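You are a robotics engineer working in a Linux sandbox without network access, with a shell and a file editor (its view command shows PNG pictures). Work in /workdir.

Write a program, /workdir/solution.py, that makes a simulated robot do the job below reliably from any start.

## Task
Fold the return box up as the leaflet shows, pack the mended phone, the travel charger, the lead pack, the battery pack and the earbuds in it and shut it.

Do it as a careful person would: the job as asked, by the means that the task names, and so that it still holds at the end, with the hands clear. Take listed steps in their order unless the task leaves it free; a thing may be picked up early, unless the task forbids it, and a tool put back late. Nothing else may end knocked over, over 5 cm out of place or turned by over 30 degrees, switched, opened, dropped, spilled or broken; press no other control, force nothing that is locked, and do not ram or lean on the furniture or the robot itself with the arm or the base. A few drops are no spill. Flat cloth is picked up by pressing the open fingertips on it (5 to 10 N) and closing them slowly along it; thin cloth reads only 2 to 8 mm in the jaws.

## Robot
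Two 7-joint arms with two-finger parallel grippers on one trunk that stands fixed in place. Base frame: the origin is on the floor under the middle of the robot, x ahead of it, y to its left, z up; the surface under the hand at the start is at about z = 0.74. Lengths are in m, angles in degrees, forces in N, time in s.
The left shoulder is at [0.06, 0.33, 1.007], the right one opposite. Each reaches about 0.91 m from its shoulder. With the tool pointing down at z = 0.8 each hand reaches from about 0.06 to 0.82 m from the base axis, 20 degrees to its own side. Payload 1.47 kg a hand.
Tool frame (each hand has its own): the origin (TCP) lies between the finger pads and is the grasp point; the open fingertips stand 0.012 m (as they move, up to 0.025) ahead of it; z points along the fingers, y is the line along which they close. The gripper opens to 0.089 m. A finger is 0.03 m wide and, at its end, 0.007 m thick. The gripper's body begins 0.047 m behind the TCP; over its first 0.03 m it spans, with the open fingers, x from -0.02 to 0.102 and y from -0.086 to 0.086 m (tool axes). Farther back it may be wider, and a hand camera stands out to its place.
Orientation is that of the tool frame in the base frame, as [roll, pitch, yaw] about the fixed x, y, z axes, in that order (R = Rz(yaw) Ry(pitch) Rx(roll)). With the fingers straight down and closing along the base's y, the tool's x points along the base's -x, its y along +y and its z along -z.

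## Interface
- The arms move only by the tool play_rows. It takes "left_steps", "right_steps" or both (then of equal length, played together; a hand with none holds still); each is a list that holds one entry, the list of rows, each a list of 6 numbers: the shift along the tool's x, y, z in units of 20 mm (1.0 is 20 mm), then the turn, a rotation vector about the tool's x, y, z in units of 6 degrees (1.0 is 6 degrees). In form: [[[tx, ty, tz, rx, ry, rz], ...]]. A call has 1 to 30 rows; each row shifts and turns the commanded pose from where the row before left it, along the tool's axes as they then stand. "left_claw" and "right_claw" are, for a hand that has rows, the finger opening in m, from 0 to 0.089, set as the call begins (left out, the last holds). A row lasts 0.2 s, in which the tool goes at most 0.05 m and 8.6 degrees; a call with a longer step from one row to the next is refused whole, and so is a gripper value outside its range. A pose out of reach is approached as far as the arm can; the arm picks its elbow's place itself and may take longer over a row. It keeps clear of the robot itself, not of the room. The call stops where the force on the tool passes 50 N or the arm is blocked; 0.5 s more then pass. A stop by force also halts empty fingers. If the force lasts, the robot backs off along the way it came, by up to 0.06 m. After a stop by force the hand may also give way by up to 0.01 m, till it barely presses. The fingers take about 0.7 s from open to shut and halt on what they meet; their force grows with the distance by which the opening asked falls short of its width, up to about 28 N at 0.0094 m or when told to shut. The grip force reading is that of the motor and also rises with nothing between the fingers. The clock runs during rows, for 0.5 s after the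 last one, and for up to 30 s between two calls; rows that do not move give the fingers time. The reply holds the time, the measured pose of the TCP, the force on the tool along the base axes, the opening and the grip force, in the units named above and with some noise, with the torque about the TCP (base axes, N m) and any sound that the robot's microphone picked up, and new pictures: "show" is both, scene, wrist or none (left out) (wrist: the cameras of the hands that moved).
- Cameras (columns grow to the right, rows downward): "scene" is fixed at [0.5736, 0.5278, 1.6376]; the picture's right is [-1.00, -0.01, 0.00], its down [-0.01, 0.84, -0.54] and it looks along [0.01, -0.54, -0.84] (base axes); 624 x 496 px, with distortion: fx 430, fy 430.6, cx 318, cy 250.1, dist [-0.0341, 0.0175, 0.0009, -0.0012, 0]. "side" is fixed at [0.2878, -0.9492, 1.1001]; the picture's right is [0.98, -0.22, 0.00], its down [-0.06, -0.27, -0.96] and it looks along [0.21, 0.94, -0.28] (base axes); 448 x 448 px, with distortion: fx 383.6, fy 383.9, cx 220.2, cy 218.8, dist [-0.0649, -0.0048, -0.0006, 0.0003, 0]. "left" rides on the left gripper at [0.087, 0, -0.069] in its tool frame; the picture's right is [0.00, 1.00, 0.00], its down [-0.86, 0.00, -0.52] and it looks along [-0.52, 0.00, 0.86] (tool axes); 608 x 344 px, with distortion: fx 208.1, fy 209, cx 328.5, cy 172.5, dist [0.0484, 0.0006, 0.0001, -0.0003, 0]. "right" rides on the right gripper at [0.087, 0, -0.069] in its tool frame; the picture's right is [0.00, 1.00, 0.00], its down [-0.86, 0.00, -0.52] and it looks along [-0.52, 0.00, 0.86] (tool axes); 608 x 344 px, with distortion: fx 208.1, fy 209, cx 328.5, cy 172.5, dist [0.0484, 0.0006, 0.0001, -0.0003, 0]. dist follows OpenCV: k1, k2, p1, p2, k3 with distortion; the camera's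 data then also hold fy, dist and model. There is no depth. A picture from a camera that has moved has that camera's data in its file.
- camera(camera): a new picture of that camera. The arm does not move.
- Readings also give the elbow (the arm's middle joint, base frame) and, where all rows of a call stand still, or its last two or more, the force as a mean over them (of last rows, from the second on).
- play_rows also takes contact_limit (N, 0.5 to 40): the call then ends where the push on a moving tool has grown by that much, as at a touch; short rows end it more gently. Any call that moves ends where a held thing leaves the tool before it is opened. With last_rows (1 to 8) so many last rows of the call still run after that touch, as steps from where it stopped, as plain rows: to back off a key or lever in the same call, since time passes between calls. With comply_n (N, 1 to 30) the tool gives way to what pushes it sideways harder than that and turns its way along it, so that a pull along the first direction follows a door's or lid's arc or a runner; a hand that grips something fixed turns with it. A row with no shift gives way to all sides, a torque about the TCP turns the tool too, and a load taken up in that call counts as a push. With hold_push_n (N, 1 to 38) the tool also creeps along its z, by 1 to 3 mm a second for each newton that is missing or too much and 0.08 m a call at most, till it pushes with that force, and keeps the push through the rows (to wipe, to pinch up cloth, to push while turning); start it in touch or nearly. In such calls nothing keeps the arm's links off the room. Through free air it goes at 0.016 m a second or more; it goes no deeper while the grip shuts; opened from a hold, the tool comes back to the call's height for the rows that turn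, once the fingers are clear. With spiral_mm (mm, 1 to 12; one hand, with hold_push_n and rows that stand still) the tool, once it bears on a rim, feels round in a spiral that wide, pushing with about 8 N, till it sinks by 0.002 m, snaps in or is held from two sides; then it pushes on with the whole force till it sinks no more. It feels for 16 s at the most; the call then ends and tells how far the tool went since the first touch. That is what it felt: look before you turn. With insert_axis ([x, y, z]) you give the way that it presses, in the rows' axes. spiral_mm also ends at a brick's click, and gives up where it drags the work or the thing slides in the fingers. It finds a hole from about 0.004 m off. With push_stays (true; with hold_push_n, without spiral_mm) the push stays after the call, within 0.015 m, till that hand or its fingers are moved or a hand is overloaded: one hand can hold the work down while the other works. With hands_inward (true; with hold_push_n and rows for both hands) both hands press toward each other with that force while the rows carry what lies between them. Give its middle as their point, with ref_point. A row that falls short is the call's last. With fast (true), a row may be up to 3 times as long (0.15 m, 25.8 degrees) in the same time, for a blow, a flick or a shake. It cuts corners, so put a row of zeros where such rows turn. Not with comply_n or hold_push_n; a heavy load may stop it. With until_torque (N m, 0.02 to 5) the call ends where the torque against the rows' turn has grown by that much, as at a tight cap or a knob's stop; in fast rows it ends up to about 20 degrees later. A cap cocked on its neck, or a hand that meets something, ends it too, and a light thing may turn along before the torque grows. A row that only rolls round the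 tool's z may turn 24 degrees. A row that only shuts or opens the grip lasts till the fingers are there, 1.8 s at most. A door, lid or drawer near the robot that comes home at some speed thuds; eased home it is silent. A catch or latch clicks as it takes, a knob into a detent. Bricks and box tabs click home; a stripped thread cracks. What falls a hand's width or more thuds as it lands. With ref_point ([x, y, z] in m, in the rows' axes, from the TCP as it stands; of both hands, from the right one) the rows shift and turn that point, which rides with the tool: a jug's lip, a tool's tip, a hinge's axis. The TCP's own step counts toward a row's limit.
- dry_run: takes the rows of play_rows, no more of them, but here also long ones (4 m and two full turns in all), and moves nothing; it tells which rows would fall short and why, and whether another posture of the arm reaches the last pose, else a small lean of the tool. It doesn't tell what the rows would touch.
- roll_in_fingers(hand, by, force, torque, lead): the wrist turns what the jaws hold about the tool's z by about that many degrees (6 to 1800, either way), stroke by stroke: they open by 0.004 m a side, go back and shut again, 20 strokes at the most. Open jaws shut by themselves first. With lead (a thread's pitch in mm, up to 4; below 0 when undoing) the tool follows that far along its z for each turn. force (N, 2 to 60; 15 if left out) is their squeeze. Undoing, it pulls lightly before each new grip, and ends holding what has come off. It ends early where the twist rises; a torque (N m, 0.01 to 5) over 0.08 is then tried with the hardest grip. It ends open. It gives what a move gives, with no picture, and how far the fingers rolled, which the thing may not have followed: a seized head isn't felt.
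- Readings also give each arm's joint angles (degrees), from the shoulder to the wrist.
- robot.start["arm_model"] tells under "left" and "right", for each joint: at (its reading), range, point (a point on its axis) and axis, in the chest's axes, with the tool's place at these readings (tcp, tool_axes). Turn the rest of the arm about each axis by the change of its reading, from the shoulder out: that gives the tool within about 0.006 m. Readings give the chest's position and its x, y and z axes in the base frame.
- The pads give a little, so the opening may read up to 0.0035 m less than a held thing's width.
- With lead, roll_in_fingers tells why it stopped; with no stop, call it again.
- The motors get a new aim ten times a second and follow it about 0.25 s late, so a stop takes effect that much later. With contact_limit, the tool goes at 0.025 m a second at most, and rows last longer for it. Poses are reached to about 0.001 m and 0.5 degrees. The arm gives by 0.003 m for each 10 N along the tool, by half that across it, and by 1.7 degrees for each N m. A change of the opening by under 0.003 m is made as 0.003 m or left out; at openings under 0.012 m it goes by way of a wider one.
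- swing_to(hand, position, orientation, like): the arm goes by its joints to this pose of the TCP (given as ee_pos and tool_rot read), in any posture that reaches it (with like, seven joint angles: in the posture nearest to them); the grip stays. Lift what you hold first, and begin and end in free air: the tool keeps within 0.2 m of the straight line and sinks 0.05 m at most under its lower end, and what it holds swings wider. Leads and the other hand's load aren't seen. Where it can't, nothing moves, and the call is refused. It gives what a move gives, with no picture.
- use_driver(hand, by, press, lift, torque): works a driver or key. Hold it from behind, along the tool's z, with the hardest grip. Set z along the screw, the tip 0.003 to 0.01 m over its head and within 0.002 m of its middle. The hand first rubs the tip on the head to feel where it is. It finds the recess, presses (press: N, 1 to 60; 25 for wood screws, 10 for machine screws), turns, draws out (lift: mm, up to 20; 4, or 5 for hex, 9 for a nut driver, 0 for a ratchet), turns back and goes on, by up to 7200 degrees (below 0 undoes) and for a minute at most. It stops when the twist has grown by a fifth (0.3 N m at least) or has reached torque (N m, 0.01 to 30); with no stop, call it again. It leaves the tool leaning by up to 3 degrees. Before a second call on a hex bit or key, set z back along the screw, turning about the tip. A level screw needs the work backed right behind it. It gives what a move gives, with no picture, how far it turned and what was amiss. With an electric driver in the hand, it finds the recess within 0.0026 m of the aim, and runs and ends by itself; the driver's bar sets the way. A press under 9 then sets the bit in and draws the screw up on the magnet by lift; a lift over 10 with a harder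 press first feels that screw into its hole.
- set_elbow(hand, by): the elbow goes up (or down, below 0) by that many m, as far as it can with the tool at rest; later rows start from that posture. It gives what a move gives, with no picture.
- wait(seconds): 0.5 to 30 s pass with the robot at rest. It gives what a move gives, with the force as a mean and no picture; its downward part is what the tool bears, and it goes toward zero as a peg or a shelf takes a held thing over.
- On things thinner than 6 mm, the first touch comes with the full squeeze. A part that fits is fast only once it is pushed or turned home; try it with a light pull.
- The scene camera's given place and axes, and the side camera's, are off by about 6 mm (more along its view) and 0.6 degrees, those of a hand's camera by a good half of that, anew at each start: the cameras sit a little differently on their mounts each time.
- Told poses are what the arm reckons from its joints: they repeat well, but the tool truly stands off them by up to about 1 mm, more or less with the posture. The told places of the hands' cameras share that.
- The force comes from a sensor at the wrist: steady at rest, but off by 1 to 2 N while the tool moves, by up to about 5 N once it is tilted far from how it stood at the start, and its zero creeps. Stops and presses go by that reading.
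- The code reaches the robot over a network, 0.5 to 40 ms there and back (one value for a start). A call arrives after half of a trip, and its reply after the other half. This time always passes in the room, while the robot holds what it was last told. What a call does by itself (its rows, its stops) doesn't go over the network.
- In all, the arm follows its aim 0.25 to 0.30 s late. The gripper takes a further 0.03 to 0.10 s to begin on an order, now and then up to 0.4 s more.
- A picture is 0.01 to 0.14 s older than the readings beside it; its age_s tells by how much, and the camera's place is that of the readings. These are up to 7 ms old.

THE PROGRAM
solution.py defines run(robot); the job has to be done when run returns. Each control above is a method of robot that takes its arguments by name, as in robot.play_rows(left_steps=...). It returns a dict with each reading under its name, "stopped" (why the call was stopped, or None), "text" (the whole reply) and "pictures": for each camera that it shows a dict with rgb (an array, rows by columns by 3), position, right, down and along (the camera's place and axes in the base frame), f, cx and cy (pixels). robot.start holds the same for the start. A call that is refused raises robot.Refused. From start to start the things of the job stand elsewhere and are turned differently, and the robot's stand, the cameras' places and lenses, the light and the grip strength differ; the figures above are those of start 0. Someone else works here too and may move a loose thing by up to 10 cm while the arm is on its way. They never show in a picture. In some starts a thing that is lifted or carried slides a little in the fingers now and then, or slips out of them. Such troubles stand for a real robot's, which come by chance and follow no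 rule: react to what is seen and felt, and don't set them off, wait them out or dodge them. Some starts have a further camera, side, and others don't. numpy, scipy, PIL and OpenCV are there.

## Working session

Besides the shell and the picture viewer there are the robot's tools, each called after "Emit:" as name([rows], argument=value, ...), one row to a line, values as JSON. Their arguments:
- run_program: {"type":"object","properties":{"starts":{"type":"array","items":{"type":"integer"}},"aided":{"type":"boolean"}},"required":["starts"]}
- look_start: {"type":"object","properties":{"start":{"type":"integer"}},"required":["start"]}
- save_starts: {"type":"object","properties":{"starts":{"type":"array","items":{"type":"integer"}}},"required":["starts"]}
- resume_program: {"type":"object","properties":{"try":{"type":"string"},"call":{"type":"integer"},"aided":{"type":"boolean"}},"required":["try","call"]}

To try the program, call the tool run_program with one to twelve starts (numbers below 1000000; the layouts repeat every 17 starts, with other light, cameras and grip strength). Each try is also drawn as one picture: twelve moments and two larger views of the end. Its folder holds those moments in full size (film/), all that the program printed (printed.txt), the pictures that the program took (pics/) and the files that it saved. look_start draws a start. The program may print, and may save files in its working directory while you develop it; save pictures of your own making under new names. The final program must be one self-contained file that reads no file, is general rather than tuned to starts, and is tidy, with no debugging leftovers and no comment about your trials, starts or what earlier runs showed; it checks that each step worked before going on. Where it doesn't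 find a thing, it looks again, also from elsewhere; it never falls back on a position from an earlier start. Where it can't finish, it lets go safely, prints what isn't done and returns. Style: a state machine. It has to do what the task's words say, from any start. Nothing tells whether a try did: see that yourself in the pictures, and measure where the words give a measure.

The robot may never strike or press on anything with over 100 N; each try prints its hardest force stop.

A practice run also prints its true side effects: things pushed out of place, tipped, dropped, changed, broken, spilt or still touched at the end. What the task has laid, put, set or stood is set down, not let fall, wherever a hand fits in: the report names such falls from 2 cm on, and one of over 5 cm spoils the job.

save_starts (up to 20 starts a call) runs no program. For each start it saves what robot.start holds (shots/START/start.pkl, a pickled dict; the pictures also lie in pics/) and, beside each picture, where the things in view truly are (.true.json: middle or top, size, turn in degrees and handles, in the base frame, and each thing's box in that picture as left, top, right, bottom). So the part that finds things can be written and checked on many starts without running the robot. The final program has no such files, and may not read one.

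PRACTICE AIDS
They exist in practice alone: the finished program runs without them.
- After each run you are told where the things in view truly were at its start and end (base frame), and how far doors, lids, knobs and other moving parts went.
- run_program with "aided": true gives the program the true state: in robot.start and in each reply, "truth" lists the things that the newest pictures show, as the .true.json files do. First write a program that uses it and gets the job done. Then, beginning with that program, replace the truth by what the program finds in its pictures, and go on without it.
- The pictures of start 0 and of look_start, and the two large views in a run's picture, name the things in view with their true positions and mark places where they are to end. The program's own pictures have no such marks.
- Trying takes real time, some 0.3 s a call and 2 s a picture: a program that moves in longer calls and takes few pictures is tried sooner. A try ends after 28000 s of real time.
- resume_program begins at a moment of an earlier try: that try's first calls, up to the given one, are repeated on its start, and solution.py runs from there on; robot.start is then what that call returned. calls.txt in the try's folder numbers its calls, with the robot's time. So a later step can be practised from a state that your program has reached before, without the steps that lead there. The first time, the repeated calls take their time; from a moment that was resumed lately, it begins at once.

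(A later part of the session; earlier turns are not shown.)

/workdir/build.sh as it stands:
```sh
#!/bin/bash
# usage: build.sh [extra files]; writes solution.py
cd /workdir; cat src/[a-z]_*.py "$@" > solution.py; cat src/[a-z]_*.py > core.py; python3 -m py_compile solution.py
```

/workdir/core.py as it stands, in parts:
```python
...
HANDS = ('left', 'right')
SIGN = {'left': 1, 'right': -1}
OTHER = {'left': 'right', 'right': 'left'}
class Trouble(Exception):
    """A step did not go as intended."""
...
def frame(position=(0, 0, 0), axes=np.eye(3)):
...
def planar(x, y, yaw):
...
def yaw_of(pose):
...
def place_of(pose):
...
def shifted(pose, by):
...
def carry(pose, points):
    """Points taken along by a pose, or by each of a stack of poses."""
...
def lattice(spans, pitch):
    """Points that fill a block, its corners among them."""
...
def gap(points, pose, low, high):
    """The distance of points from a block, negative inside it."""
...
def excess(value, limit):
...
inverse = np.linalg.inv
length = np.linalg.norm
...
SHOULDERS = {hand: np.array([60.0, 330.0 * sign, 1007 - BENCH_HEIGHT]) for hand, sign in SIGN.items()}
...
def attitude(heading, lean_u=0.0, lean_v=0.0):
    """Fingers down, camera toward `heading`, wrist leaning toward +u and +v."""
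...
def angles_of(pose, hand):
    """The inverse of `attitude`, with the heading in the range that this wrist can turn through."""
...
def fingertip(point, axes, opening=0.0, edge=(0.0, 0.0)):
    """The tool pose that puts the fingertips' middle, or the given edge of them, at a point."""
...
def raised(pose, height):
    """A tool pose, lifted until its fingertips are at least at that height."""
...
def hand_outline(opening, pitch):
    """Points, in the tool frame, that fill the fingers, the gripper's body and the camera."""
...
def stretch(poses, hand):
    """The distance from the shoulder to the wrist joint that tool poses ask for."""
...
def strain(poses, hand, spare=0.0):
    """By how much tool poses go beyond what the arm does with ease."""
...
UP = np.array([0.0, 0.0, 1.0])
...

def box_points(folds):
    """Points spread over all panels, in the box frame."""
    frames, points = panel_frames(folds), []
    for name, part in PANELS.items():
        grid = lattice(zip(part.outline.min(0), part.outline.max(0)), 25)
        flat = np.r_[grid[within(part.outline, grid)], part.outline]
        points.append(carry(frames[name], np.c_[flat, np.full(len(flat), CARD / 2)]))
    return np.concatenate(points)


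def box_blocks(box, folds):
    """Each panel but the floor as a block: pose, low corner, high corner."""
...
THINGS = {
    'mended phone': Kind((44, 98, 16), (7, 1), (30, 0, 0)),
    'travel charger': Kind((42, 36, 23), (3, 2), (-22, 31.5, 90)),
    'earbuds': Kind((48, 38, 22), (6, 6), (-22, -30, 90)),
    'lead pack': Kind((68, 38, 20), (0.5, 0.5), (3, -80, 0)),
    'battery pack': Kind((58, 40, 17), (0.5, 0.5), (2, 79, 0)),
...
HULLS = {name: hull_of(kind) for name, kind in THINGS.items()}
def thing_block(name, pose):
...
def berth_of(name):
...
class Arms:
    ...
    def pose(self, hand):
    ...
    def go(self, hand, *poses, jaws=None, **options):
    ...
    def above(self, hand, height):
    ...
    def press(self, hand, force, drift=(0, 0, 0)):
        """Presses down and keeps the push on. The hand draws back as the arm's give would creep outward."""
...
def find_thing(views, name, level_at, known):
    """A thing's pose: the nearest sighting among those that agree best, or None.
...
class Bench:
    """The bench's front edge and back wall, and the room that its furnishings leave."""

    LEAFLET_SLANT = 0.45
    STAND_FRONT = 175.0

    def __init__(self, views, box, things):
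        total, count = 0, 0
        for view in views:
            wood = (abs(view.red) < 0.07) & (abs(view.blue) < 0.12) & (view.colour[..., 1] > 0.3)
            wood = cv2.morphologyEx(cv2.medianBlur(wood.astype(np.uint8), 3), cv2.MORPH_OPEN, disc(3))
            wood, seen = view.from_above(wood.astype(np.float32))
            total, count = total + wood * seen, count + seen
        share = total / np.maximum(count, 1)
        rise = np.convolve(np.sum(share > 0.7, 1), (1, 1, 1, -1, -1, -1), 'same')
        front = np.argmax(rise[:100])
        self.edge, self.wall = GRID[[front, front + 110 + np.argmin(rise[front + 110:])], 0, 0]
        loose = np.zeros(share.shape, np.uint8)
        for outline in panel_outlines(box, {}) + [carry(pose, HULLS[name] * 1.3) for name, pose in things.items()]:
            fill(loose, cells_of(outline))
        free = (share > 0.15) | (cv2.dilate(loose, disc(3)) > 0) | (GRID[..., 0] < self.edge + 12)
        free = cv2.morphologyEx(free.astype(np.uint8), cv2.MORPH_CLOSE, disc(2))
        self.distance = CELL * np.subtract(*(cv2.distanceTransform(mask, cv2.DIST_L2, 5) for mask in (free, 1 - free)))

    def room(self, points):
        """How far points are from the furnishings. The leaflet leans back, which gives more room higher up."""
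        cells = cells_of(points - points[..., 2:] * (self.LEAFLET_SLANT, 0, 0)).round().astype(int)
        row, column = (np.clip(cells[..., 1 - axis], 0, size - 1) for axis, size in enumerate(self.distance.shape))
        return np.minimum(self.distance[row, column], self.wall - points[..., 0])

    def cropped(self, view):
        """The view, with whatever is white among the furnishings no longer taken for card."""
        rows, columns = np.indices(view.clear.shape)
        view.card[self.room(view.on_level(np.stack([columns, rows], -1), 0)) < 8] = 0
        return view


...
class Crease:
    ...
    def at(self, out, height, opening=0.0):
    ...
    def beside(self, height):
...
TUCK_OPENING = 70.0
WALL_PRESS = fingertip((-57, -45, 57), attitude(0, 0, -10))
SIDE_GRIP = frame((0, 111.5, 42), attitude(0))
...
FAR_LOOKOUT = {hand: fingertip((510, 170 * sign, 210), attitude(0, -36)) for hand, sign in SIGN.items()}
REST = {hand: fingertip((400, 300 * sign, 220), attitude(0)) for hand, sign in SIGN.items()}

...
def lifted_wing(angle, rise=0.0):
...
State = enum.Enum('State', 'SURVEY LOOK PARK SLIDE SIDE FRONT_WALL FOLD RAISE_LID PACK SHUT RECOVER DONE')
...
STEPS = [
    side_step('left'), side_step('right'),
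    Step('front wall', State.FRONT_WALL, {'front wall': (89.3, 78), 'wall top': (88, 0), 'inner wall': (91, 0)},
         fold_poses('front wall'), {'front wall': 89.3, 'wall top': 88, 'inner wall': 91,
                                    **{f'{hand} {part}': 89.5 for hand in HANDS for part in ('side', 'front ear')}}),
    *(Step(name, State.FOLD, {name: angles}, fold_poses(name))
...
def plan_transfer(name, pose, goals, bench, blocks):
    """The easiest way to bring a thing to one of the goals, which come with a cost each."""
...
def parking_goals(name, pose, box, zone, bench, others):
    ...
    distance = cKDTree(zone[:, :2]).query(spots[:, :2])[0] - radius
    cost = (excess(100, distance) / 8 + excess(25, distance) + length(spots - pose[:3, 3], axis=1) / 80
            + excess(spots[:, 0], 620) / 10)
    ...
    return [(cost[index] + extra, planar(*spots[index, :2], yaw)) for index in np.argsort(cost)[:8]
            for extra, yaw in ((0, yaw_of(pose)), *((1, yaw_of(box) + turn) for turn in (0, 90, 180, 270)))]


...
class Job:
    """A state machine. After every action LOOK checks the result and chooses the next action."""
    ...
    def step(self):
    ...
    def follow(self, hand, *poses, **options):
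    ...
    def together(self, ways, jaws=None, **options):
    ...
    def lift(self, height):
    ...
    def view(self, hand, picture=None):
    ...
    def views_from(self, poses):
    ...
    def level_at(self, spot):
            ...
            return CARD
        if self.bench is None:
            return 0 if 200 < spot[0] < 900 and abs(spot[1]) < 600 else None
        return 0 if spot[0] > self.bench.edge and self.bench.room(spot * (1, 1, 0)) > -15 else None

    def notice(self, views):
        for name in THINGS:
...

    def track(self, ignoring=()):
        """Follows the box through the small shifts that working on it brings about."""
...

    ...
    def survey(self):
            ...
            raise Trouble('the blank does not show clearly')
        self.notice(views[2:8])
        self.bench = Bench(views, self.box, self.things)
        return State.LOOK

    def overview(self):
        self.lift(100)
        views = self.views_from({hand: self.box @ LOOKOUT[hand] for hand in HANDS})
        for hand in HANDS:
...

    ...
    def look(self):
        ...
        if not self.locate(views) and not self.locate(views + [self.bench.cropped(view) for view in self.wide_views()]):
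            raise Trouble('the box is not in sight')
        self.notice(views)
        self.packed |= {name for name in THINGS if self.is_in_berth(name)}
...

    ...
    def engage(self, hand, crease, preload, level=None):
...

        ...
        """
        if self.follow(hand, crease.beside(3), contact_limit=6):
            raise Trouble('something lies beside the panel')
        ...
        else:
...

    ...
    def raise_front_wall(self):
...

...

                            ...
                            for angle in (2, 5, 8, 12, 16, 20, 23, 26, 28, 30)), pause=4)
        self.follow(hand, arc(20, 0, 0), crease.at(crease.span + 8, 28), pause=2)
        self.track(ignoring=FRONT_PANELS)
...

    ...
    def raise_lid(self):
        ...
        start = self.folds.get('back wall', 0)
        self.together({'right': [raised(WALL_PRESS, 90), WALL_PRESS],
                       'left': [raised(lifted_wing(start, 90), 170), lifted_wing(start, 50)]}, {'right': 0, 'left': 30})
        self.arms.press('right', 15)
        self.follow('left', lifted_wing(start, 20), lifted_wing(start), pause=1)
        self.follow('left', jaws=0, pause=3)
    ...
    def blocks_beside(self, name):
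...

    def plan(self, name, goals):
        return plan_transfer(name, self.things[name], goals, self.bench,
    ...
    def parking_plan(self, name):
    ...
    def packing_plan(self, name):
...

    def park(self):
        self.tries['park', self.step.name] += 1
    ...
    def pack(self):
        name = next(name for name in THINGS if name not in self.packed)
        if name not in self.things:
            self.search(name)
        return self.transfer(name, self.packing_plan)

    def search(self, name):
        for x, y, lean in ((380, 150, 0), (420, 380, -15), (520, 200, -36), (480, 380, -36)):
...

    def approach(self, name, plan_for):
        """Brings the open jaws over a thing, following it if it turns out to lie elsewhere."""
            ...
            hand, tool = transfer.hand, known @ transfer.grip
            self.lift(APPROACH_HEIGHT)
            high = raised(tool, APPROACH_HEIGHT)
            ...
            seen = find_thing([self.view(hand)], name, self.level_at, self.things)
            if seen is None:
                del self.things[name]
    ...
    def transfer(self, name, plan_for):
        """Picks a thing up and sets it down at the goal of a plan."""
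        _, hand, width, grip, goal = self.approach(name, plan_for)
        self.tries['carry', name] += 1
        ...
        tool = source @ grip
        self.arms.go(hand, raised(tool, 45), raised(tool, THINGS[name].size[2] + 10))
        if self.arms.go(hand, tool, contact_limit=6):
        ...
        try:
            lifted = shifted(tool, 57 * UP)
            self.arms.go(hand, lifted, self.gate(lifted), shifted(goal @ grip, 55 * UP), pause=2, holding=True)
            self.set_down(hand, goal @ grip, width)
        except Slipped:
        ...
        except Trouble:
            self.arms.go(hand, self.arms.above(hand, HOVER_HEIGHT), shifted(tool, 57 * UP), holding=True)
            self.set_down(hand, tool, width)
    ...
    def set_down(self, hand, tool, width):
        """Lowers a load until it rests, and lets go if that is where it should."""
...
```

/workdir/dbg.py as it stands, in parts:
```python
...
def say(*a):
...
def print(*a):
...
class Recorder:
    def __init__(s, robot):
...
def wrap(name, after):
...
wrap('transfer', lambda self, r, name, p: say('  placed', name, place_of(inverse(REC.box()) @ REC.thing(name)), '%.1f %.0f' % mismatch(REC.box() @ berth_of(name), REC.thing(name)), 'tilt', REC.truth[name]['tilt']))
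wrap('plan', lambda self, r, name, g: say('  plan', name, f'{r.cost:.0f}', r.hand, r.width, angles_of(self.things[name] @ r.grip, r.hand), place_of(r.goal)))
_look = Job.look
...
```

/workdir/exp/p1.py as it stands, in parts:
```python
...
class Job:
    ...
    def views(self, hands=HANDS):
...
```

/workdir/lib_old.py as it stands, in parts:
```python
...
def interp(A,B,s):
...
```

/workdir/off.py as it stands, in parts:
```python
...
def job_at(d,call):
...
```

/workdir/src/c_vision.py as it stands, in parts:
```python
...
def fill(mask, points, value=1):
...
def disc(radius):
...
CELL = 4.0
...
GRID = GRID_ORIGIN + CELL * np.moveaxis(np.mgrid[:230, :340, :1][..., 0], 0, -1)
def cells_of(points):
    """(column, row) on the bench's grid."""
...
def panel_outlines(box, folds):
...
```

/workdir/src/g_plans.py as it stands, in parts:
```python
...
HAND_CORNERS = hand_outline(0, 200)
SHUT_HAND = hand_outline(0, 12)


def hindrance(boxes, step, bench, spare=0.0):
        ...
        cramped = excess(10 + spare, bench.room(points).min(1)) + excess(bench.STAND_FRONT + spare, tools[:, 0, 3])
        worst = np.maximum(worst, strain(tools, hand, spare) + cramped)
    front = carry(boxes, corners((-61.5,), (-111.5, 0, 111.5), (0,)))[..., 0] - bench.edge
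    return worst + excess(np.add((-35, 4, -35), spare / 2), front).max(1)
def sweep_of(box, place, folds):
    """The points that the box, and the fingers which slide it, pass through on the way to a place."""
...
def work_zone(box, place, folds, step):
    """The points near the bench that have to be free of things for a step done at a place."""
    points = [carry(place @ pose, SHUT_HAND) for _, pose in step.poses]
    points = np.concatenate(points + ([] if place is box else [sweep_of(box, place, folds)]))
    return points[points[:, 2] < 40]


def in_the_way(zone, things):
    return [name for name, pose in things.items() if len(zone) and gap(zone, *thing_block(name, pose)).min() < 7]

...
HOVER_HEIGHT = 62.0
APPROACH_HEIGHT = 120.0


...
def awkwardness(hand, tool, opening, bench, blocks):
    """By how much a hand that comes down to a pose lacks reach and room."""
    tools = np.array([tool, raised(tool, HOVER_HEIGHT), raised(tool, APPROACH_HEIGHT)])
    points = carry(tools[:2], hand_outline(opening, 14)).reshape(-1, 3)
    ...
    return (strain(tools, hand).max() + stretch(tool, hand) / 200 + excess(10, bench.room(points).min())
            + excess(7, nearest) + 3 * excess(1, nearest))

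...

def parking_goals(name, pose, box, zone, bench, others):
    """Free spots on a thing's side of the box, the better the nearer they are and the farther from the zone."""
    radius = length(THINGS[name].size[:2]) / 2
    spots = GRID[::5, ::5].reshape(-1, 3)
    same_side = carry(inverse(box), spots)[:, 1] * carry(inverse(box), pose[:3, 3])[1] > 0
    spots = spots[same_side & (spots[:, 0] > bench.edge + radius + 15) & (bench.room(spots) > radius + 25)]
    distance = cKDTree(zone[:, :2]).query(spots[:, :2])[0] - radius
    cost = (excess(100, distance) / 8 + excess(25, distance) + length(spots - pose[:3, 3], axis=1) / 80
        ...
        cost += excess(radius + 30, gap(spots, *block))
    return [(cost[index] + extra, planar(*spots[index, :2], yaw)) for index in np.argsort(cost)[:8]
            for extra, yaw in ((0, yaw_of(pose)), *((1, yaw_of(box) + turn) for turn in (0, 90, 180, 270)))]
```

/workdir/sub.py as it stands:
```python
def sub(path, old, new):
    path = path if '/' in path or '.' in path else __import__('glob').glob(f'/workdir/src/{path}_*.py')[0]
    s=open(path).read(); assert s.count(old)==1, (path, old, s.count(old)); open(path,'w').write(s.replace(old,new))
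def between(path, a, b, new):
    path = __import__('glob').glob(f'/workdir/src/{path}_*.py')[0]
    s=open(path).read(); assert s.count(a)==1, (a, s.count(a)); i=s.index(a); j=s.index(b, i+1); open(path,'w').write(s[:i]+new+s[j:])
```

```bash
cd /workdir && python3 - <<'EOF'
from sub import *
# geometry
sub('a', '''def box_points(folds):
    """Points spread over all panels, in the box frame."""''', '''def box_points(folds, pitch=25):
    """Points spread over all panels, in the box frame."""''')
sub('a', "grid = lattice(zip(part.outline.min(0), part.outline.max(0)), 25)", "grid = lattice(zip(part.outline.min(0), part.outline.max(0)), pitch)")
# bench
sub('e', "def __init__(self, views, box, things):", "def __init__(self, views):")
between('e', "        loose = np.zeros(share.shape", "    def room", '''        self.bare = (share > 0.15) | (GRID[..., 0] < self.edge + 12)
        self.distance = np.full(share.shape, np.inf)

    def map_furnishings(self, box, things):
        """Takes all that is neither bare wood, nor the blank, nor one of the things, for furnishings."""
        loose = np.zeros(self.bare.shape, np.uint8)
        for outline in panel_outlines(box, {}) + [carry(pose, HULLS[name] * 1.3) for name, pose in things.items()]:
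            fill(loose, cells_of(outline))
        free = cv2.morphologyEx(cv2.dilate(loose, disc(3)) | self.bare, cv2.MORPH_CLOSE, disc(2))
        self.distance = CELL * np.subtract(*(cv2.distanceTransform(mask, cv2.DIST_L2, 5) for mask in (free, 1 - free)))

''')
# steps
sub('f', "WALL_PRESS = ", "FLOOR_HOLD = fingertip((20, -20, 0), attitude(-90, -10, -15))\nWALL_PRESS = ")
# plans
sub('g', '''        worst = np.maximum(worst, strain(tools, hand, spare) + cramped)
''', '''        foremost = np.where(points[..., 2] < 0.5, points[..., 0], 0).max(1)
        on_edge = excess(14 + spare / 2, abs(foremost - bench.edge + 4))
        worst = np.maximum(worst, strain(tools, hand, spare) + cramped + on_edge)
''')
sub('g', '''    points = [carry(place @ pose, SHUT_HAND) for _, pose in step.poses]
    points = np.concatenate(points + ([] if place is box else [sweep_of(box, place, folds)]))
    return''', '''    points = [carry(place @ pose, SHUT_HAND) for _, pose in step.poses]
    if place is not box:
        points.append(sweep_of(box, place, folds))
    if step.state is State.RAISE_LID:
        points.append(carry(place, BESIDE_LID))
    points = np.concatenate(points)
    return''')
sub('g', "SHUT_HAND = hand_outline(0, 12)\n", "SHUT_HAND = hand_outline(0, 12)\nBESIDE_LID = lattice(((80, 215), (-150, 150), (0, 0)), 12)\n")
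sub('g', "APPROACH_HEIGHT = 120.0\n", "CARRY_HEIGHT = 56.0\nTRAVEL_HEIGHT = 165.0\n")
sub('g', "raised(tool, APPROACH_HEIGHT)])", "raised(tool, 120)])")
sub('g', '''            + excess(7, nearest) + 3 * excess(1, nearest))''', '''            + excess(7, nearest) + 3 * excess(1, nearest) + excess(200, length((tool - REST[OTHER[hand]])[:2, 3])) / 5)''')
between('g', 'def parking_goals', '    distance = cKDTree', '''def parking_goals(name, pose, box, zone, bench, others):
    """Free spots on both sides of the box, the better the nearer they are and the farther from the zone."""
    radius = length(THINGS[name].size[:2]) / 2
    spots = GRID[::5, ::5].reshape(-1, 3)
    spots = spots[(spots[:, 0] > bench.edge + radius + 15) & (bench.room(spots) > radius + 25)]
''')
sub('g', '''    return [(cost[index] + extra, planar(*spots[index, :2], yaw)) for index in np.argsort(cost)[:8]
''', '''    order, is_left = np.argsort(cost), carry(inverse(box), spots)[:, 1] > 0
    return [(cost[index] + extra, planar(*spots[index, :2], yaw))
            for side in (True, False) for index in order[is_left[order] == side][:6]
''')
open('src/g_plans.py','a').write('''

def level_way(start, stations, turn, turning_leg):
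    """Tool poses from a start through some points; on one leg the tool turns about the upright."""
    way = [start]
    for leg, station in enumerate(stations):
        before, angle = way[-1], turn * (leg == turning_leg)
        count = 1 + int(max(length(station - before[:3, 3]) / 36, abs(angle) / 8))
        way += [frame(before[:3, 3] + share * (station - before[:3, 3]), planar(0, 0, share * angle)[:3, :3] @ before[:3, :3])
                for share in np.linspace(0, 1, count + 1)[1:]]
    return way


def plan_way(name, transfer, source, box, folds, bench):
    """The tool poses that take a lifted thing to above its goal: straight, round the raised lid, or else over it."""
    _, hand, width, grip, goal = transfer
    start, end = (shifted(pose @ grip, (CARRY_HEIGHT - pose[2, 3]) * UP) for pose in (source, goal))
    outline = np.r_[hand_outline(width, 25), carry(inverse(grip), lattice(zip(*thing_block(name, source)[1:]), 14))]
    card = carry(box, box_points(folds, 10))
    lid = cKDTree(card[card[:, 2] > CARRY_HEIGHT - 4])
    (u, v, z), (end_u, end_v, _) = carry(inverse(box), [start[:3, 3], end[:3, 3]])
    detours = [[], [(u, v, z + 95), (end_u, end_v, z + 95)]]
    detours += [[(u + out, lane, z), (inlet, lane, z)] for lane in (v, -240, -205, -175, 175, 205, 240)
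                for out in (0, -60, 60) for inlet in (end_u, -30)]
    courses = [np.r_[carry(box, np.reshape(detour, (-1, 3))), [end[:3, 3]]] for detour in detours]
    efforts = [length(np.diff(np.r_[[start[:3, 3]], course], axis=0) * (1, 1, 8), axis=1).sum() / 50 for course in courses]
    turn = (angles_of(end, hand) - angles_of(start, hand))[0]
    best = np.inf, None
    for effort, course in sorted(zip(efforts, courses), key=lambda pair: pair[0]):
        for leg in range(len(course)) if effort < best[0] - 1 else ():
            way = np.array(level_way(start, course, turn, leg))
            points = carry(way, outline)
            nearest = np.minimum(lid.query(points, distance_upper_bound=20)[0], bench.room(points) + 6).min(1)
            cost = effort + np.sum(excess(18, nearest) ** 2 / 10 + strain(way, hand) / 10)
            best = min(best, (cost, list(way)), key=lambda pair: pair[0])
    return best[1]
''')
# job
between('h', "        if self.bench is None:\n            return 0 if 200", "    def notice", '''        is_open_bench = spot[0] > self.bench.edge + 10 and abs(spot[1]) < 600 and self.bench.room(spot * (1, 1, 0)) > -15
        return 0 if is_open_bench else None

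''')
sub('h', '''        self.notice(views[2:8])
        self.bench = Bench(views, self.box, self.things)
''', '''        self.bench = Bench(views)
        self.notice(views[2:8])
        self.search(THINGS)
        self.bench.map_furnishings(self.box, self.things)
''')
sub('h', '''        name = next(name for name in THINGS if name not in self.packed)
        if name not in self.things:
            self.search(name)
''', '''        name = next(name for name in THINGS if name not in self.packed)
        self.search([name])
        if name not in self.things:
            raise Trouble(f'the {name} is not in sight')
''')
between('h', "    def search(self, name):", "    def approach", '')
sub('h', "    def track(self", '''    def search(self, names):
        """Looks from further places for as long as one of the named things is missing."""
        for x, y, lean in ((380, 150, 0), (420, 380, -15), (520, 200, -36), (480, 380, -36)):
            if not set(names) <= set(self.things):
                self.notice(self.views_from({hand: fingertip((x, y * SIGN[hand], 230), attitude(0, lean)) for hand in HANDS}))

    def track(self''')
sub('h', "        self.lift(100)\n", "        self.lift(TRAVEL_HEIGHT)\n")
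sub('h', '''        if self.follow(hand, crease.beside(3), contact_limit=6):''', '''        if self.follow(hand, crease.at(crease.span + (6 if level is None else 11), 3), contact_limit=6):''')
sub('h', "crease.at(crease.span + 8, 28), pause=2)", "crease.at(crease.span + 11, 28), pause=2)")
sub('h', '''        self.together({'right': [raised(WALL_PRESS, 90), WALL_PRESS],
                       'left': [raised(lifted_wing(start, 90), 170), lifted_wing(start, 50)]}, {'right': 0, 'left': 30})
        self.arms.press('right', 15)
''', '''        hold = WALL_PRESS if self.packed else FLOOR_HOLD
        self.together({'right': [raised(hold, height) for height in (90, 25, 11, 5)],
                       'left': [raised(lifted_wing(start, 90), 170), lifted_wing(start, 50)]}, {'right': 0, 'left': 30})
        self.arms.press('right', 15)
''')
between('h', "            self.lift(APPROACH_HEIGHT)", "            if seen is None", '''            self.lift(TRAVEL_HEIGHT)
            self.arms.go(OTHER[hand], REST[OTHER[hand]])
            self.arms.go(hand, raised(tool, TRAVEL_HEIGHT), raised(tool, HOVER_HEIGHT),
                         jaws=transfer.width + 16, pause=2, free=True)
            seen = find_thing([self.view(hand)], name, self.level_at, self.things)
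            if seen is None:
                self.arms.go(hand, raised(tool, 120), pause=2, free=True)
                seen = find_thing([self.view(hand)], name, self.level_at, self.things)
''')
between('h', "        _, hand, width, grip, goal = self.approach", "        self.arms.go(hand, raised(tool, 45)", '''        transfer = _, hand, width, grip, goal = self.approach(name, plan_for)
        self.tries['carry', name] += 1
        source = self.things.pop(name)
        tool, way = source @ grip, plan_way(name, transfer, source, self.box, self.folds, self.bench)
''')
between('h', "            lifted = shifted(tool, 57 * UP)", "            self.set_down(hand, goal", "            self.arms.go(hand, *way, pause=2, holding=True)\n")
sub('h', "self.arms.go(hand, self.arms.above(hand, HOVER_HEIGHT), shifted(tool, 57 * UP), holding=True)", "self.arms.go(hand, *way[::-1], holding=True)")
sub('h', '''            raise Trouble('the box is not in sight')
''', '''            self.tries['troubles'] += 4
            raise Trouble('the box is not in sight')
''')
EOF
./build.sh dbg.py; cat > t21.py <<'EOF'
from off import *
import sys
def J_at(d,k):
    j=job_at(d,k); J=Job.__new__(Job); J.__dict__=j; J.steps=[s for s in STEPS if s.name in j['steps']]; return J
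for d,k,names in (('runs/053_start108',227,THINGS),('runs/053_start107',268,THINGS),('runs/053_start110',279,THINGS)):
    J=J_at(d,k); J.folds['back wall']=37
    for n in names:
        t=time.process_time(); tr=J.packing_plan(n); t1=time.process_time()-t
        t=time.process_time(); w=plan_way(n,tr,J.things[n],J.box,J.folds,J.bench); t2=time.process_time()-t
        print(d[-3:],n[:4],f'{tr.cost:.0f} {tr.hand} {t1:.1f}s {t2:.1f}s',len(w),' '.join('(%.0f,%.0f,%.0f|%.0f)'%(*(inverse(J.box)@p@inverse(tr.grip))[:3,3],yaw_of(inverse(J.box)@p@inverse(tr.grip))) for p in w[::3]+w[-1:]))
J=J_at('runs/053_start107',209); tr=J.parking_plan('mended phone'); print(tr.cost,tr.hand,place_of(tr.goal))
EOF
python3 t21.py
```

```text
108 mend 8 left 0.1s 0.0s 20 (252,151,56|77) (192,205,56|77) (143,205,56|54) (95,205,56|31) (46,205,56|8) (30,137,56|0) (30,34,56|0) (30,-0,56|0)
108 trav 4 left 0.1s 0.0s 8 (103,243,56|67) (50,152,56|77) (-4,62,56|87) (-22,31,56|90)
108 earb 4 right 0.1s 0.0s 13 (-62,-328,56|-0) (-52,-254,56|-23) (-42,-179,56|-45) (-32,-105,56|-68) (-22,-30,56|-90) (-22,-30,56|-90)
108 lead 5 right 0.1s 0.0s 13 (-54,-419,56|90) (-40,-335,56|68) (-26,-250,56|45) (-11,-165,56|23) (3,-80,56|-0) (3,-80,56|-0)
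108 batt 5 right 0.1s 0.0s 13 (100,-306,56|25) (76,-210,56|19) (51,-113,56|12) (27,-17,56|6) (2,79,56|0) (2,79,56|0)
107 mend 46 left 0.1s 0.4s 45 (355,105,56|-24) (335,5,56|-24) (315,-95,56|-24) (295,-195,56|-24) (188,-195,56|-24) (81,-195,56|-24) (-26,-195,56|-24) (-23,-169,56|-0) (-21,-145,56|23) (-17,-123,56|47) (-13,-102,56|70) (-6,-81,56|94) (2,-60,56|117) (11,-39,56|141) (22,-16,56|164) (30,-0,56|180)
107 trav 20 left 0.1s 0.2s 27 (330,-57,56|7) (294,-152,56|7) (235,-216,56|7) (130,-216,56|7) (25,-216,56|7) (-12,-180,56|-8) (-16,-124,56|-30) (-20,-66,56|-53) (-22,-8,56|-75) (-22,32,56|-90)
107 earb 10 right 0.2s 0.0s 14 (-40,-473,56|85) (-36,-371,56|86) (-32,-269,56|87) (-28,-166,56|89) (-23,-64,56|90) (-22,-30,56|90)
107 lead 11 right 0.2s 0.0s 14 (-182,-495,56|53) (-139,-399,56|41) (-97,-303,56|29) (-54,-208,56|16) (-11,-112,56|4) (3,-80,56|0)
107 batt 4 right 0.4s 0.0s 3 (-129,-435,56|-8) (-113,-402,56|-8)
110 mend 20 left 0.1s 0.2s 33 (266,356,56|4) (266,251,56|4) (242,215,56|20) (206,213,56|44) (171,209,56|68) (138,205,56|92) (106,200,56|116) (77,197,56|140) (49,194,56|164) (30,162,56|180) (30,65,56|180) (30,-0,56|180)
110 trav 8 left 0.2s 0.0s 2 (94,298,56|68) (100,289,56|68)
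110 earb 4 right 0.1s 0.0s 37 (63,-299,56|166) (56,-276,56|-170) (49,-254,56|-146) (42,-232,56|-123) (35,-209,56|-99) (28,-187,56|-75) (20,-164,56|-52) (13,-142,56|-28) (6,-120,56|-5) (-1,-97,56|19) (-8,-75,56|43) (-15,-52,56|66) (-22,-30,56|90) (-22,-30,56|90)
110 lead 5 right 0.1s 0.0s 28 (19,-224,56|147) (18,-208,56|171) (16,-192,56|-165) (14,-176,56|-142) (12,-160,56|-118) (10,-144,56|-94) (8,-128,56|-71) (7,-112,56|-47) (5,-96,56|-24) (3,-80,56|0) (3,-80,56|0)
110 batt 3 right 0.4s 0.0s 2 (-5,-403,56|27) (4,-405,56|27)
78.58960807970358 left [820.  420.  -93.3]
```

```bash
cd /workdir && python3 - <<'EOF'
from sub import *
sub('f', "REST = {", "ASIDE = {hand: fingertip((400, 430 * sign, 220), attitude(0)) for hand, sign in SIGN.items()}\nREST = {")
sub('g', "length((tool - REST[OTHER[hand]])[:2, 3])", "length((tool - ASIDE[OTHER[hand]])[:2, 3])")
sub('h', "            self.arms.go(OTHER[hand], REST[OTHER[hand]])", "            self.arms.go(OTHER[hand], ASIDE[OTHER[hand]])")
sub('g', '''    """Free spots on both sides of the box, the better the nearer they are and the farther from the zone."""''', '''    """Free spots within either hand's reach, the better the nearer they are and the farther from the zone."""''')
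between('g', "    cost = (excess(100, distance)", "            for extra, yaw in", '''    cost = excess(100, distance) / 8 + excess(25, distance) + length(spots - pose[:3, 3], axis=1) / 80
    for block in others:
        cost += excess(radius + 30, gap(spots, *block))
    costs = [cost + excess(length((spots - SHOULDERS[hand])[:, :2], axis=1), 580) / 15 for hand in HANDS]
    return [(cost[index] + extra, planar(*spots[index, :2], yaw)) for cost in costs for index in np.argsort(cost)[:7]
''')
between('h', "    def plan(self, name, goals):", "    def park(self)", '''    def plan(self, name, source, goals):
        return plan_transfer(name, source, goals, self.bench, self.blocks_beside(name) + box_blocks(self.box, self.folds))

    def parking_plan(self, name):
        source, card = self.things[name], box_points(self.folds)
        zone = np.r_[self.zone, carry(self.box, card), carry(self.place, card)]
        return self.plan(name, source, parking_goals(name, source, self.box, zone, self.bench, self.blocks_beside(name)))

    def packing_plan(self, name):
        """Straight into the box, or first to a spot where the thing can be taken with a better grip."""
        berths = [(0, self.box @ berth_of(name) @ planar(0, 0, turn)) for turn in (0, 180)]
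        direct = self.plan(name, self.things[name], berths)
        if direct.cost < 20 or self.tries['carry', name] > 2:
            return direct
        first = self.parking_plan(name)
        return first if first.cost + self.plan(name, first.goal, berths).cost + 5 < direct.cost else direct

''')
s=open('dbg.py').read().replace("wrap('plan', lambda self, r, name, g: say('  plan', name, f'{r.cost:.0f}', r.hand, r.width, angles_of(self.things[name] @ r.grip, r.hand), place_of(r.goal)))","wrap('plan', lambda self, r, name, src, g: say('  plan', name, f'{r.cost:.0f}', r.hand, r.width, place_of(src), angles_of(src @ r.grip, r.hand), place_of(r.goal)))")
open('dbg.py','w').write(s)
EOF
./build.sh dbg.py; cat >> t21.py <<'EOF'
def breakdown(hand,tool,opening,bench,blocks):
    tools = np.array([tool, raised(tool, HOVER_HEIGHT), raised(tool, 120)])
    points = carry(tools[:2], hand_outline(opening, 14)).reshape(-1, 3)
    g=[gap(points, *block).min() for block in blocks]
    return 'strain %.0f room %.0f nearest %.1f (#%d)'%(strain(tools,hand).max(),bench.room(points).min(),min(g),np.argmin(g))
for d,k,n,f in (('runs/053_start107',209,'mended phone','parking_plan'),('runs/053_start107',268,'mended phone','packing_plan'),('runs/053_start110',279,'travel charger','packing_plan'),('runs/053_start110',279,'mended phone','packing_plan')):
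    J=J_at(d,k); tr=getattr(J,f)(n); bl=J.blocks_beside(n)+box_blocks(J.box,J.folds)
    print(d[-3:],n,tr.cost,place_of(J.things[n]),breakdown(tr.hand,J.things[n]@tr.grip,tr.width+16,J.bench,bl),'|',place_of(tr.goal),breakdown(tr.hand,tr.goal@tr.grip,tr.width+5,J.bench,bl))
EOF
python3 t21.py | cut -c1-150
```

```text
108 mend 8 left 0.1s 0.0s 20 (252,151,56|77) (192,205,56|77) (143,205,56|54) (95,205,56|31) (46,205,56|8) (30,137,56|0) (30,34,56|0) (30,-0,56|0)
108 trav 4 left 0.1s 0.0s 8 (103,243,56|67) (50,152,56|77) (-4,62,56|87) (-22,31,56|90)
108 earb 4 right 0.1s 0.0s 13 (-62,-328,56|-0) (-52,-254,56|-23) (-42,-179,56|-45) (-32,-105,56|-68) (-22,-30,56|-90) (-22,-30,56|-90)
108 lead 5 right 0.1s 0.0s 13 (-54,-419,56|90) (-40,-335,56|68) (-26,-250,56|45) (-11,-165,56|23) (3,-80,56|-0) (3,-80,56|-0)
108 batt 5 right 0.1s 0.0s 13 (100,-306,56|25) (76,-210,56|19) (51,-113,56|12) (27,-17,56|6) (2,79,56|0) (2,79,56|0)
107 mend 46 left 0.4s 0.4s 45 (355,105,56|-24) (335,5,56|-24) (315,-95,56|-24) (295,-195,56|-24) (188,-195,56|-24) (81,-195,56|-24) (-26,-195,56|-24) 
107 trav 20 left 0.1s 0.2s 27 (330,-57,56|7) (294,-152,56|7) (235,-216,56|7) (130,-216,56|7) (25,-216,56|7) (-12,-180,56|-8) (-16,-124,56|-30) (-20,-6
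107 earb 5 right 0.1s 0.0s 14 (-40,-473,56|85) (-36,-371,56|86) (-32,-269,56|87) (-28,-166,56|89) (-23,-64,56|90) (-22,-30,56|90)
107 lead 11 right 0.2s 0.0s 14 (-182,-495,56|53) (-139,-399,56|41) (-97,-303,56|29) (-54,-208,56|16) (-11,-112,56|4) (3,-80,56|0)
107 batt 9 right 0.2s 0.0s 23 (-129,-435,56|-8) (-114,-365,56|-32) (-97,-295,56|-55) (-80,-225,56|-79) (-62,-154,56|-102) (-44,-83,56|-125) (-24,-13,5
110 mend 20 left 0.2s 0.2s 33 (266,356,56|4) (266,251,56|4) (242,215,56|20) (206,213,56|44) (171,209,56|68) (138,205,56|92) (106,200,56|116) (77,197,5
110 trav 21 left 0.4s 0.0s 33 (94,298,56|68) (85,285,56|91) (75,270,56|114) (67,256,56|138) (58,240,56|161) (51,224,56|-176) (45,208,56|-152) (40,193,
110 earb 4 right 0.1s 0.0s 37 (63,-299,56|166) (56,-276,56|-170) (49,-254,56|-146) (42,-232,56|-123) (35,-209,56|-99) (28,-187,56|-75) (20,-164,56|-52
110 lead 5 right 0.1s 0.0s 28 (19,-224,56|147) (18,-208,56|171) (16,-192,56|-165) (14,-176,56|-142) (12,-160,56|-118) (10,-144,56|-94) (8,-128,56|-71)
110 batt 4 right 0.1s 0.0s 15 (-5,-403,56|27) (-4,-300,56|21) (-2,-196,56|15) (-1,-93,56|10) (1,10,56|4) (2,79,56|-0)
68.80310791842358 left [860.  420.  -93.3]
107 mended phone 68.80310791842358 [619.3 337.3   2.8] strain 0 room 28 nearest 95.7 (#10) | [860.  420.  -93.3] strain 0 room -28 nearest 101.1 (#0)
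107 mended phone 46.31098344444701 [779.2 400.1  -3.2] strain 30 room 9 nearest 16.2 (#0) | [ 511.8  186.9 -159.3] strain 0 room 92 nearest 2.5 (#7)
110 travel charger 21.06956670852099 [453.  407.9  72.3] strain 0 room 28 nearest 61.3 (#10) | [359.  133.2 -85.3] strain 0 room 200 nearest -0.9 (#6)
110 mended phone 20.070456297657053 [620. 480.   9.] strain 0 room 4 nearest 90.0 (#0) | [ 413.4  106.1 -175.3] strain 0 room 208 nearest 2.5 (#7)
```

```bash
cd /workdir && cat > t22.py <<'EOF'
from off import *
exec(open('t21.py').read().split('for d,k,names')[0].split('import sys')[1])
J=J_at('runs/053_start107',209); n='mended phone'
card=box_points(J.folds); zone=np.r_[J.zone,carry(J.box,card),carry(J.place,card)]
G=parking_goals(n,J.things[n],J.box,zone,J.bench,J.blocks_beside(n))
print([(round(c),*place_of(g)[:2].round()) for c,g in G[::5]])
im=np.dstack([np.clip(J.bench.distance*2+100,0,255).astype(np.uint8)]*3)
for p in cells_of(zone).round().astype(int): im[p[1],p[0]]=(0,0,255)
for m,p in J.things.items(): fill(im,cells_of(carry(p,HULLS[m])),(0,160,0))
for c,g in G: cv2.circle(im,tuple(cells_of(g[:3,3]).round().astype(int)),1,(255,0,0),-1)
cv2.imwrite('v/a.png',cv2.resize(im[::-1,::-1],None,fx=3,fy=3,interpolation=0)); print(J.bench.edge,J.bench.wall)
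EOF
python3 t22.py
```

```text
[(16, np.float64(820.0), np.float64(440.0)), (16, np.float64(800.0), np.float64(440.0)), (17, np.float64(840.0), np.float64(420.0)), (17, np.float64(840.0), np.float64(440.0)), (17, np.float64(820.0), np.float64(420.0)), (18, np.float64(800.0), np.float64(420.0)), (18, np.float64(860.0), np.float64(420.0)), (9, np.float64(620.0), np.float64(-400.0)), (9, np.float64(600.0), np.float64(-400.0)), (9, np.float64(620.0), np.float64(-420.0)), (9, np.float64(600.0), np.float64(-420.0)), (9, np.float64(580.0), np.float64(-420.0)), (10, np.float64(640.0), np.float64(-400.0)), (10, np.float64(620.0), np.float64(-440.0))]
420.0 944.0
```

View /workdir/v/a.png

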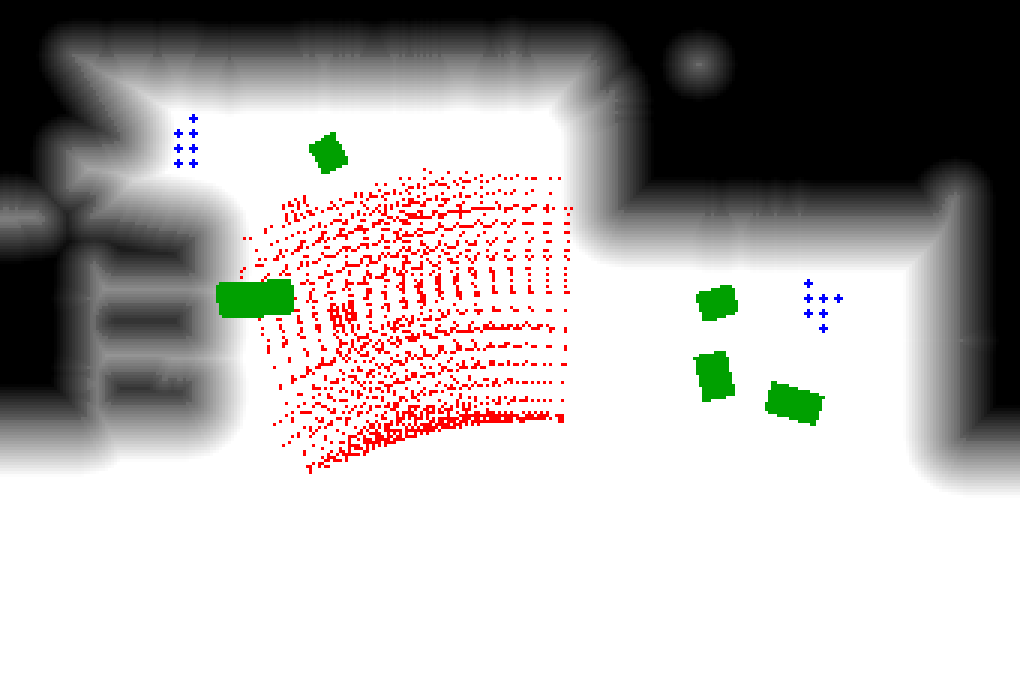

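```bash
cd /workdir && python3 - <<'EOF'
from sub import *
sub('g', '''    costs = [cost + excess(length((spots - SHOULDERS[hand])[:, :2], axis=1), 580) / 15 for hand in HANDS]
''', '''    costs = [cost + np.interp(length((spots - SHOULDERS[hand])[:, :2], axis=1), (580, 680, 1500), (0, 6, 400))
             for hand in HANDS]
''')
EOF
./build.sh dbg.py; python3 t21.py | cut -c1-150 | tail -5; python3 t22.py | cut -c1-300 | sed 's/np.float64//g'
```

```text
24.708216329849147 left [ 500.  -160.     2.8]
107 mended phone 24.708216329849147 [619.3 337.3   2.8] strain 0 room 32 nearest 90.1 (#10) | [ 500.  -160.     2.8] strain 0 room 200 nearest 62.2 (#
107 mended phone 46.31098344444701 [779.2 400.1  -3.2] strain 30 room 9 nearest 16.2 (#0) | [ 511.8  186.9 -159.3] strain 0 room 92 nearest 2.5 (#7)
110 travel charger 21.06956670852099 [453.  407.9  72.3] strain 0 room 28 nearest 61.3 (#10) | [359.  133.2 -85.3] strain 0 room 200 nearest -0.9 (#6)
110 mended phone 20.070456297657053 [620. 480.   9.] strain 0 room 4 nearest 90.0 (#0) | [ 413.4  106.1 -175.3] strain 0 room 208 nearest 2.5 (#7)
[(19, (500.0), (-160.0)), (20, (520.0), (-160.0)), (24, (540.0), (-160.0)), (25, (500.0), (-180.0)), (31, (560.0), (-160.0)), (32, (500.0), (-140.0)), (33, (520.0), np.fl
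420.0 944.0
```

```bash
cd /workdir && python3 - <<'EOF'
from sub import *
between('e', '''        """How far points are from the furnishings.''', "    def cropped", '''        """How far points are from the furnishings: leaflets that lean on the wall, and low things before them."""
        foot = points - points[..., 2:] * (self.LEAFLET_SLANT, 0, 0)
        cells = cells_of(foot).round().astype(int)
        row, column = (np.clip(cells[..., 1 - axis], 0, size - 1) for axis, size in enumerate(self.distance.shape))
        overhead = np.minimum(points[..., 2] - self.LOW_HEIGHT, self.wall - self.LEAFLET_DEPTH - foot[..., 0])
        return np.minimum(np.maximum(self.distance[row, column], overhead), self.wall - points[..., 0])

''')
sub('e', "    LEAFLET_SLANT = 0.45\n", "    LEAFLET_SLANT = 0.45\n    LEAFLET_DEPTH = 245.0\n    LOW_HEIGHT = 82.0\n")
EOF
./build.sh dbg.py; python3 t21.py | cut -c1-150 | tail -4; cat > t23.py <<'EOF'
from off import *
for d in sorted(glob.glob('runs/05[23]*')):
    b=job_at(d,30)['bench']; col=int((-300+680)/4); rows=np.nonzero(b.distance[:,col]<0)[0]; rows=rows[GRID[rows,0,0]>b.edge+150]
    print(d,b.edge,b.wall,b.wall-GRID[rows[0],0,0])
EOF
python3 t23.py
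```

```text
107 mended phone 24.708216329849147 [619.3 337.3   2.8] strain 0 room 32 nearest 90.1 (#10) | [ 500.  -160.     2.8] strain 0 room 200 nearest 62.2 (#
107 mended phone 46.31098344444701 [779.2 400.1  -3.2] strain 30 room 9 nearest 16.2 (#0) | [ 511.8  186.9 -159.3] strain 0 room 92 nearest 2.5 (#7)
110 travel charger 17.034734635427746 [453.  407.9  72.3] strain 0 room -4 nearest 92.5 (#3) | [359.  133.2  94.7] strain 0 room 250 nearest 15.6 (#6)
110 mended phone 19.63345361967052 [620. 480.   9.] strain 0 room -2 nearest 94.7 (#0) | [413.4 106.1   4.7] strain 0 room 178 nearest 3.7 (#7)
runs/052_start102 324.0 848.0 204.0
runs/052_start103 320.0 844.0 232.0
runs/052_start104 368.0 892.0 216.0
runs/052_start105 372.0 896.0 200.0
runs/053_start106 272.0 796.0 204.0
runs/053_start107 420.0 944.0 208.0
runs/053_start108 368.0 892.0 212.0
runs/053_start109 324.0 844.0 200.0
runs/053_start110 224.0 748.0 204.0
runs/053_start111 272.0 796.0 220.0
```

```bash
cd /workdir && python3 - <<'EOF'
from sub import *
between('g', "    nearest = min(gap(points", "\n\ndef plan_transfer", '''    gaps = np.array([min(gap(points, *block).min() for block in blocks), bench.room(points).min() - 3])
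    return (strain(tools, hand).max() + stretch(tool, hand) / 200 + np.sum(excess(7, gaps) + 3 * excess(1, gaps))
            + excess(200, length((tool - ASIDE[OTHER[hand]])[:2, 3])) / 5)
''')
EOF
./build.sh dbg.py; python3 t21.py | cut -c1-150 | tail -4; sed -n '/^def awkwardness/,/^def plan_transfer/p' src/g_plans.py
```

```text
107 mended phone 24.708216329849147 [619.3 337.3   2.8] strain 0 room 32 nearest 90.1 (#10) | [ 500.  -160.     2.8] strain 0 room 200 nearest 62.2 (#
107 mended phone 46.31098344444701 [779.2 400.1  -3.2] strain 30 room 9 nearest 16.2 (#0) | [ 511.8  186.9 -159.3] strain 0 room 92 nearest 2.5 (#7)
110 travel charger 17.91728608724609 [453.  407.9  72.3] strain 0 room 26 nearest 84.0 (#13) | [359.  133.2  94.7] strain 0 room 237 nearest -0.7 (#6)
110 mended phone 20.070456297657053 [620. 480.   9.] strain 0 room 4 nearest 90.0 (#0) | [ 413.4  106.1 -175.3] strain 0 room 208 nearest 2.5 (#7)
def awkwardness(hand, tool, opening, bench, blocks):
    """By how much a hand that comes down to a pose lacks reach and room."""
    tools = np.array([tool, raised(tool, HOVER_HEIGHT), raised(tool, 120)])
    points = carry(tools[:2], hand_outline(opening, 14)).reshape(-1, 3)
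    gaps = np.array([min(gap(points, *block).min() for block in blocks), bench.room(points).min() - 3])
    return (strain(tools, hand).max() + stretch(tool, hand) / 200 + np.sum(excess(7, gaps) + 3 * excess(1, gaps))
            + excess(200, length((tool - ASIDE[OTHER[hand]])[:2, 3])) / 5)


def plan_transfer(name, pose, goals, bench, blocks):
```

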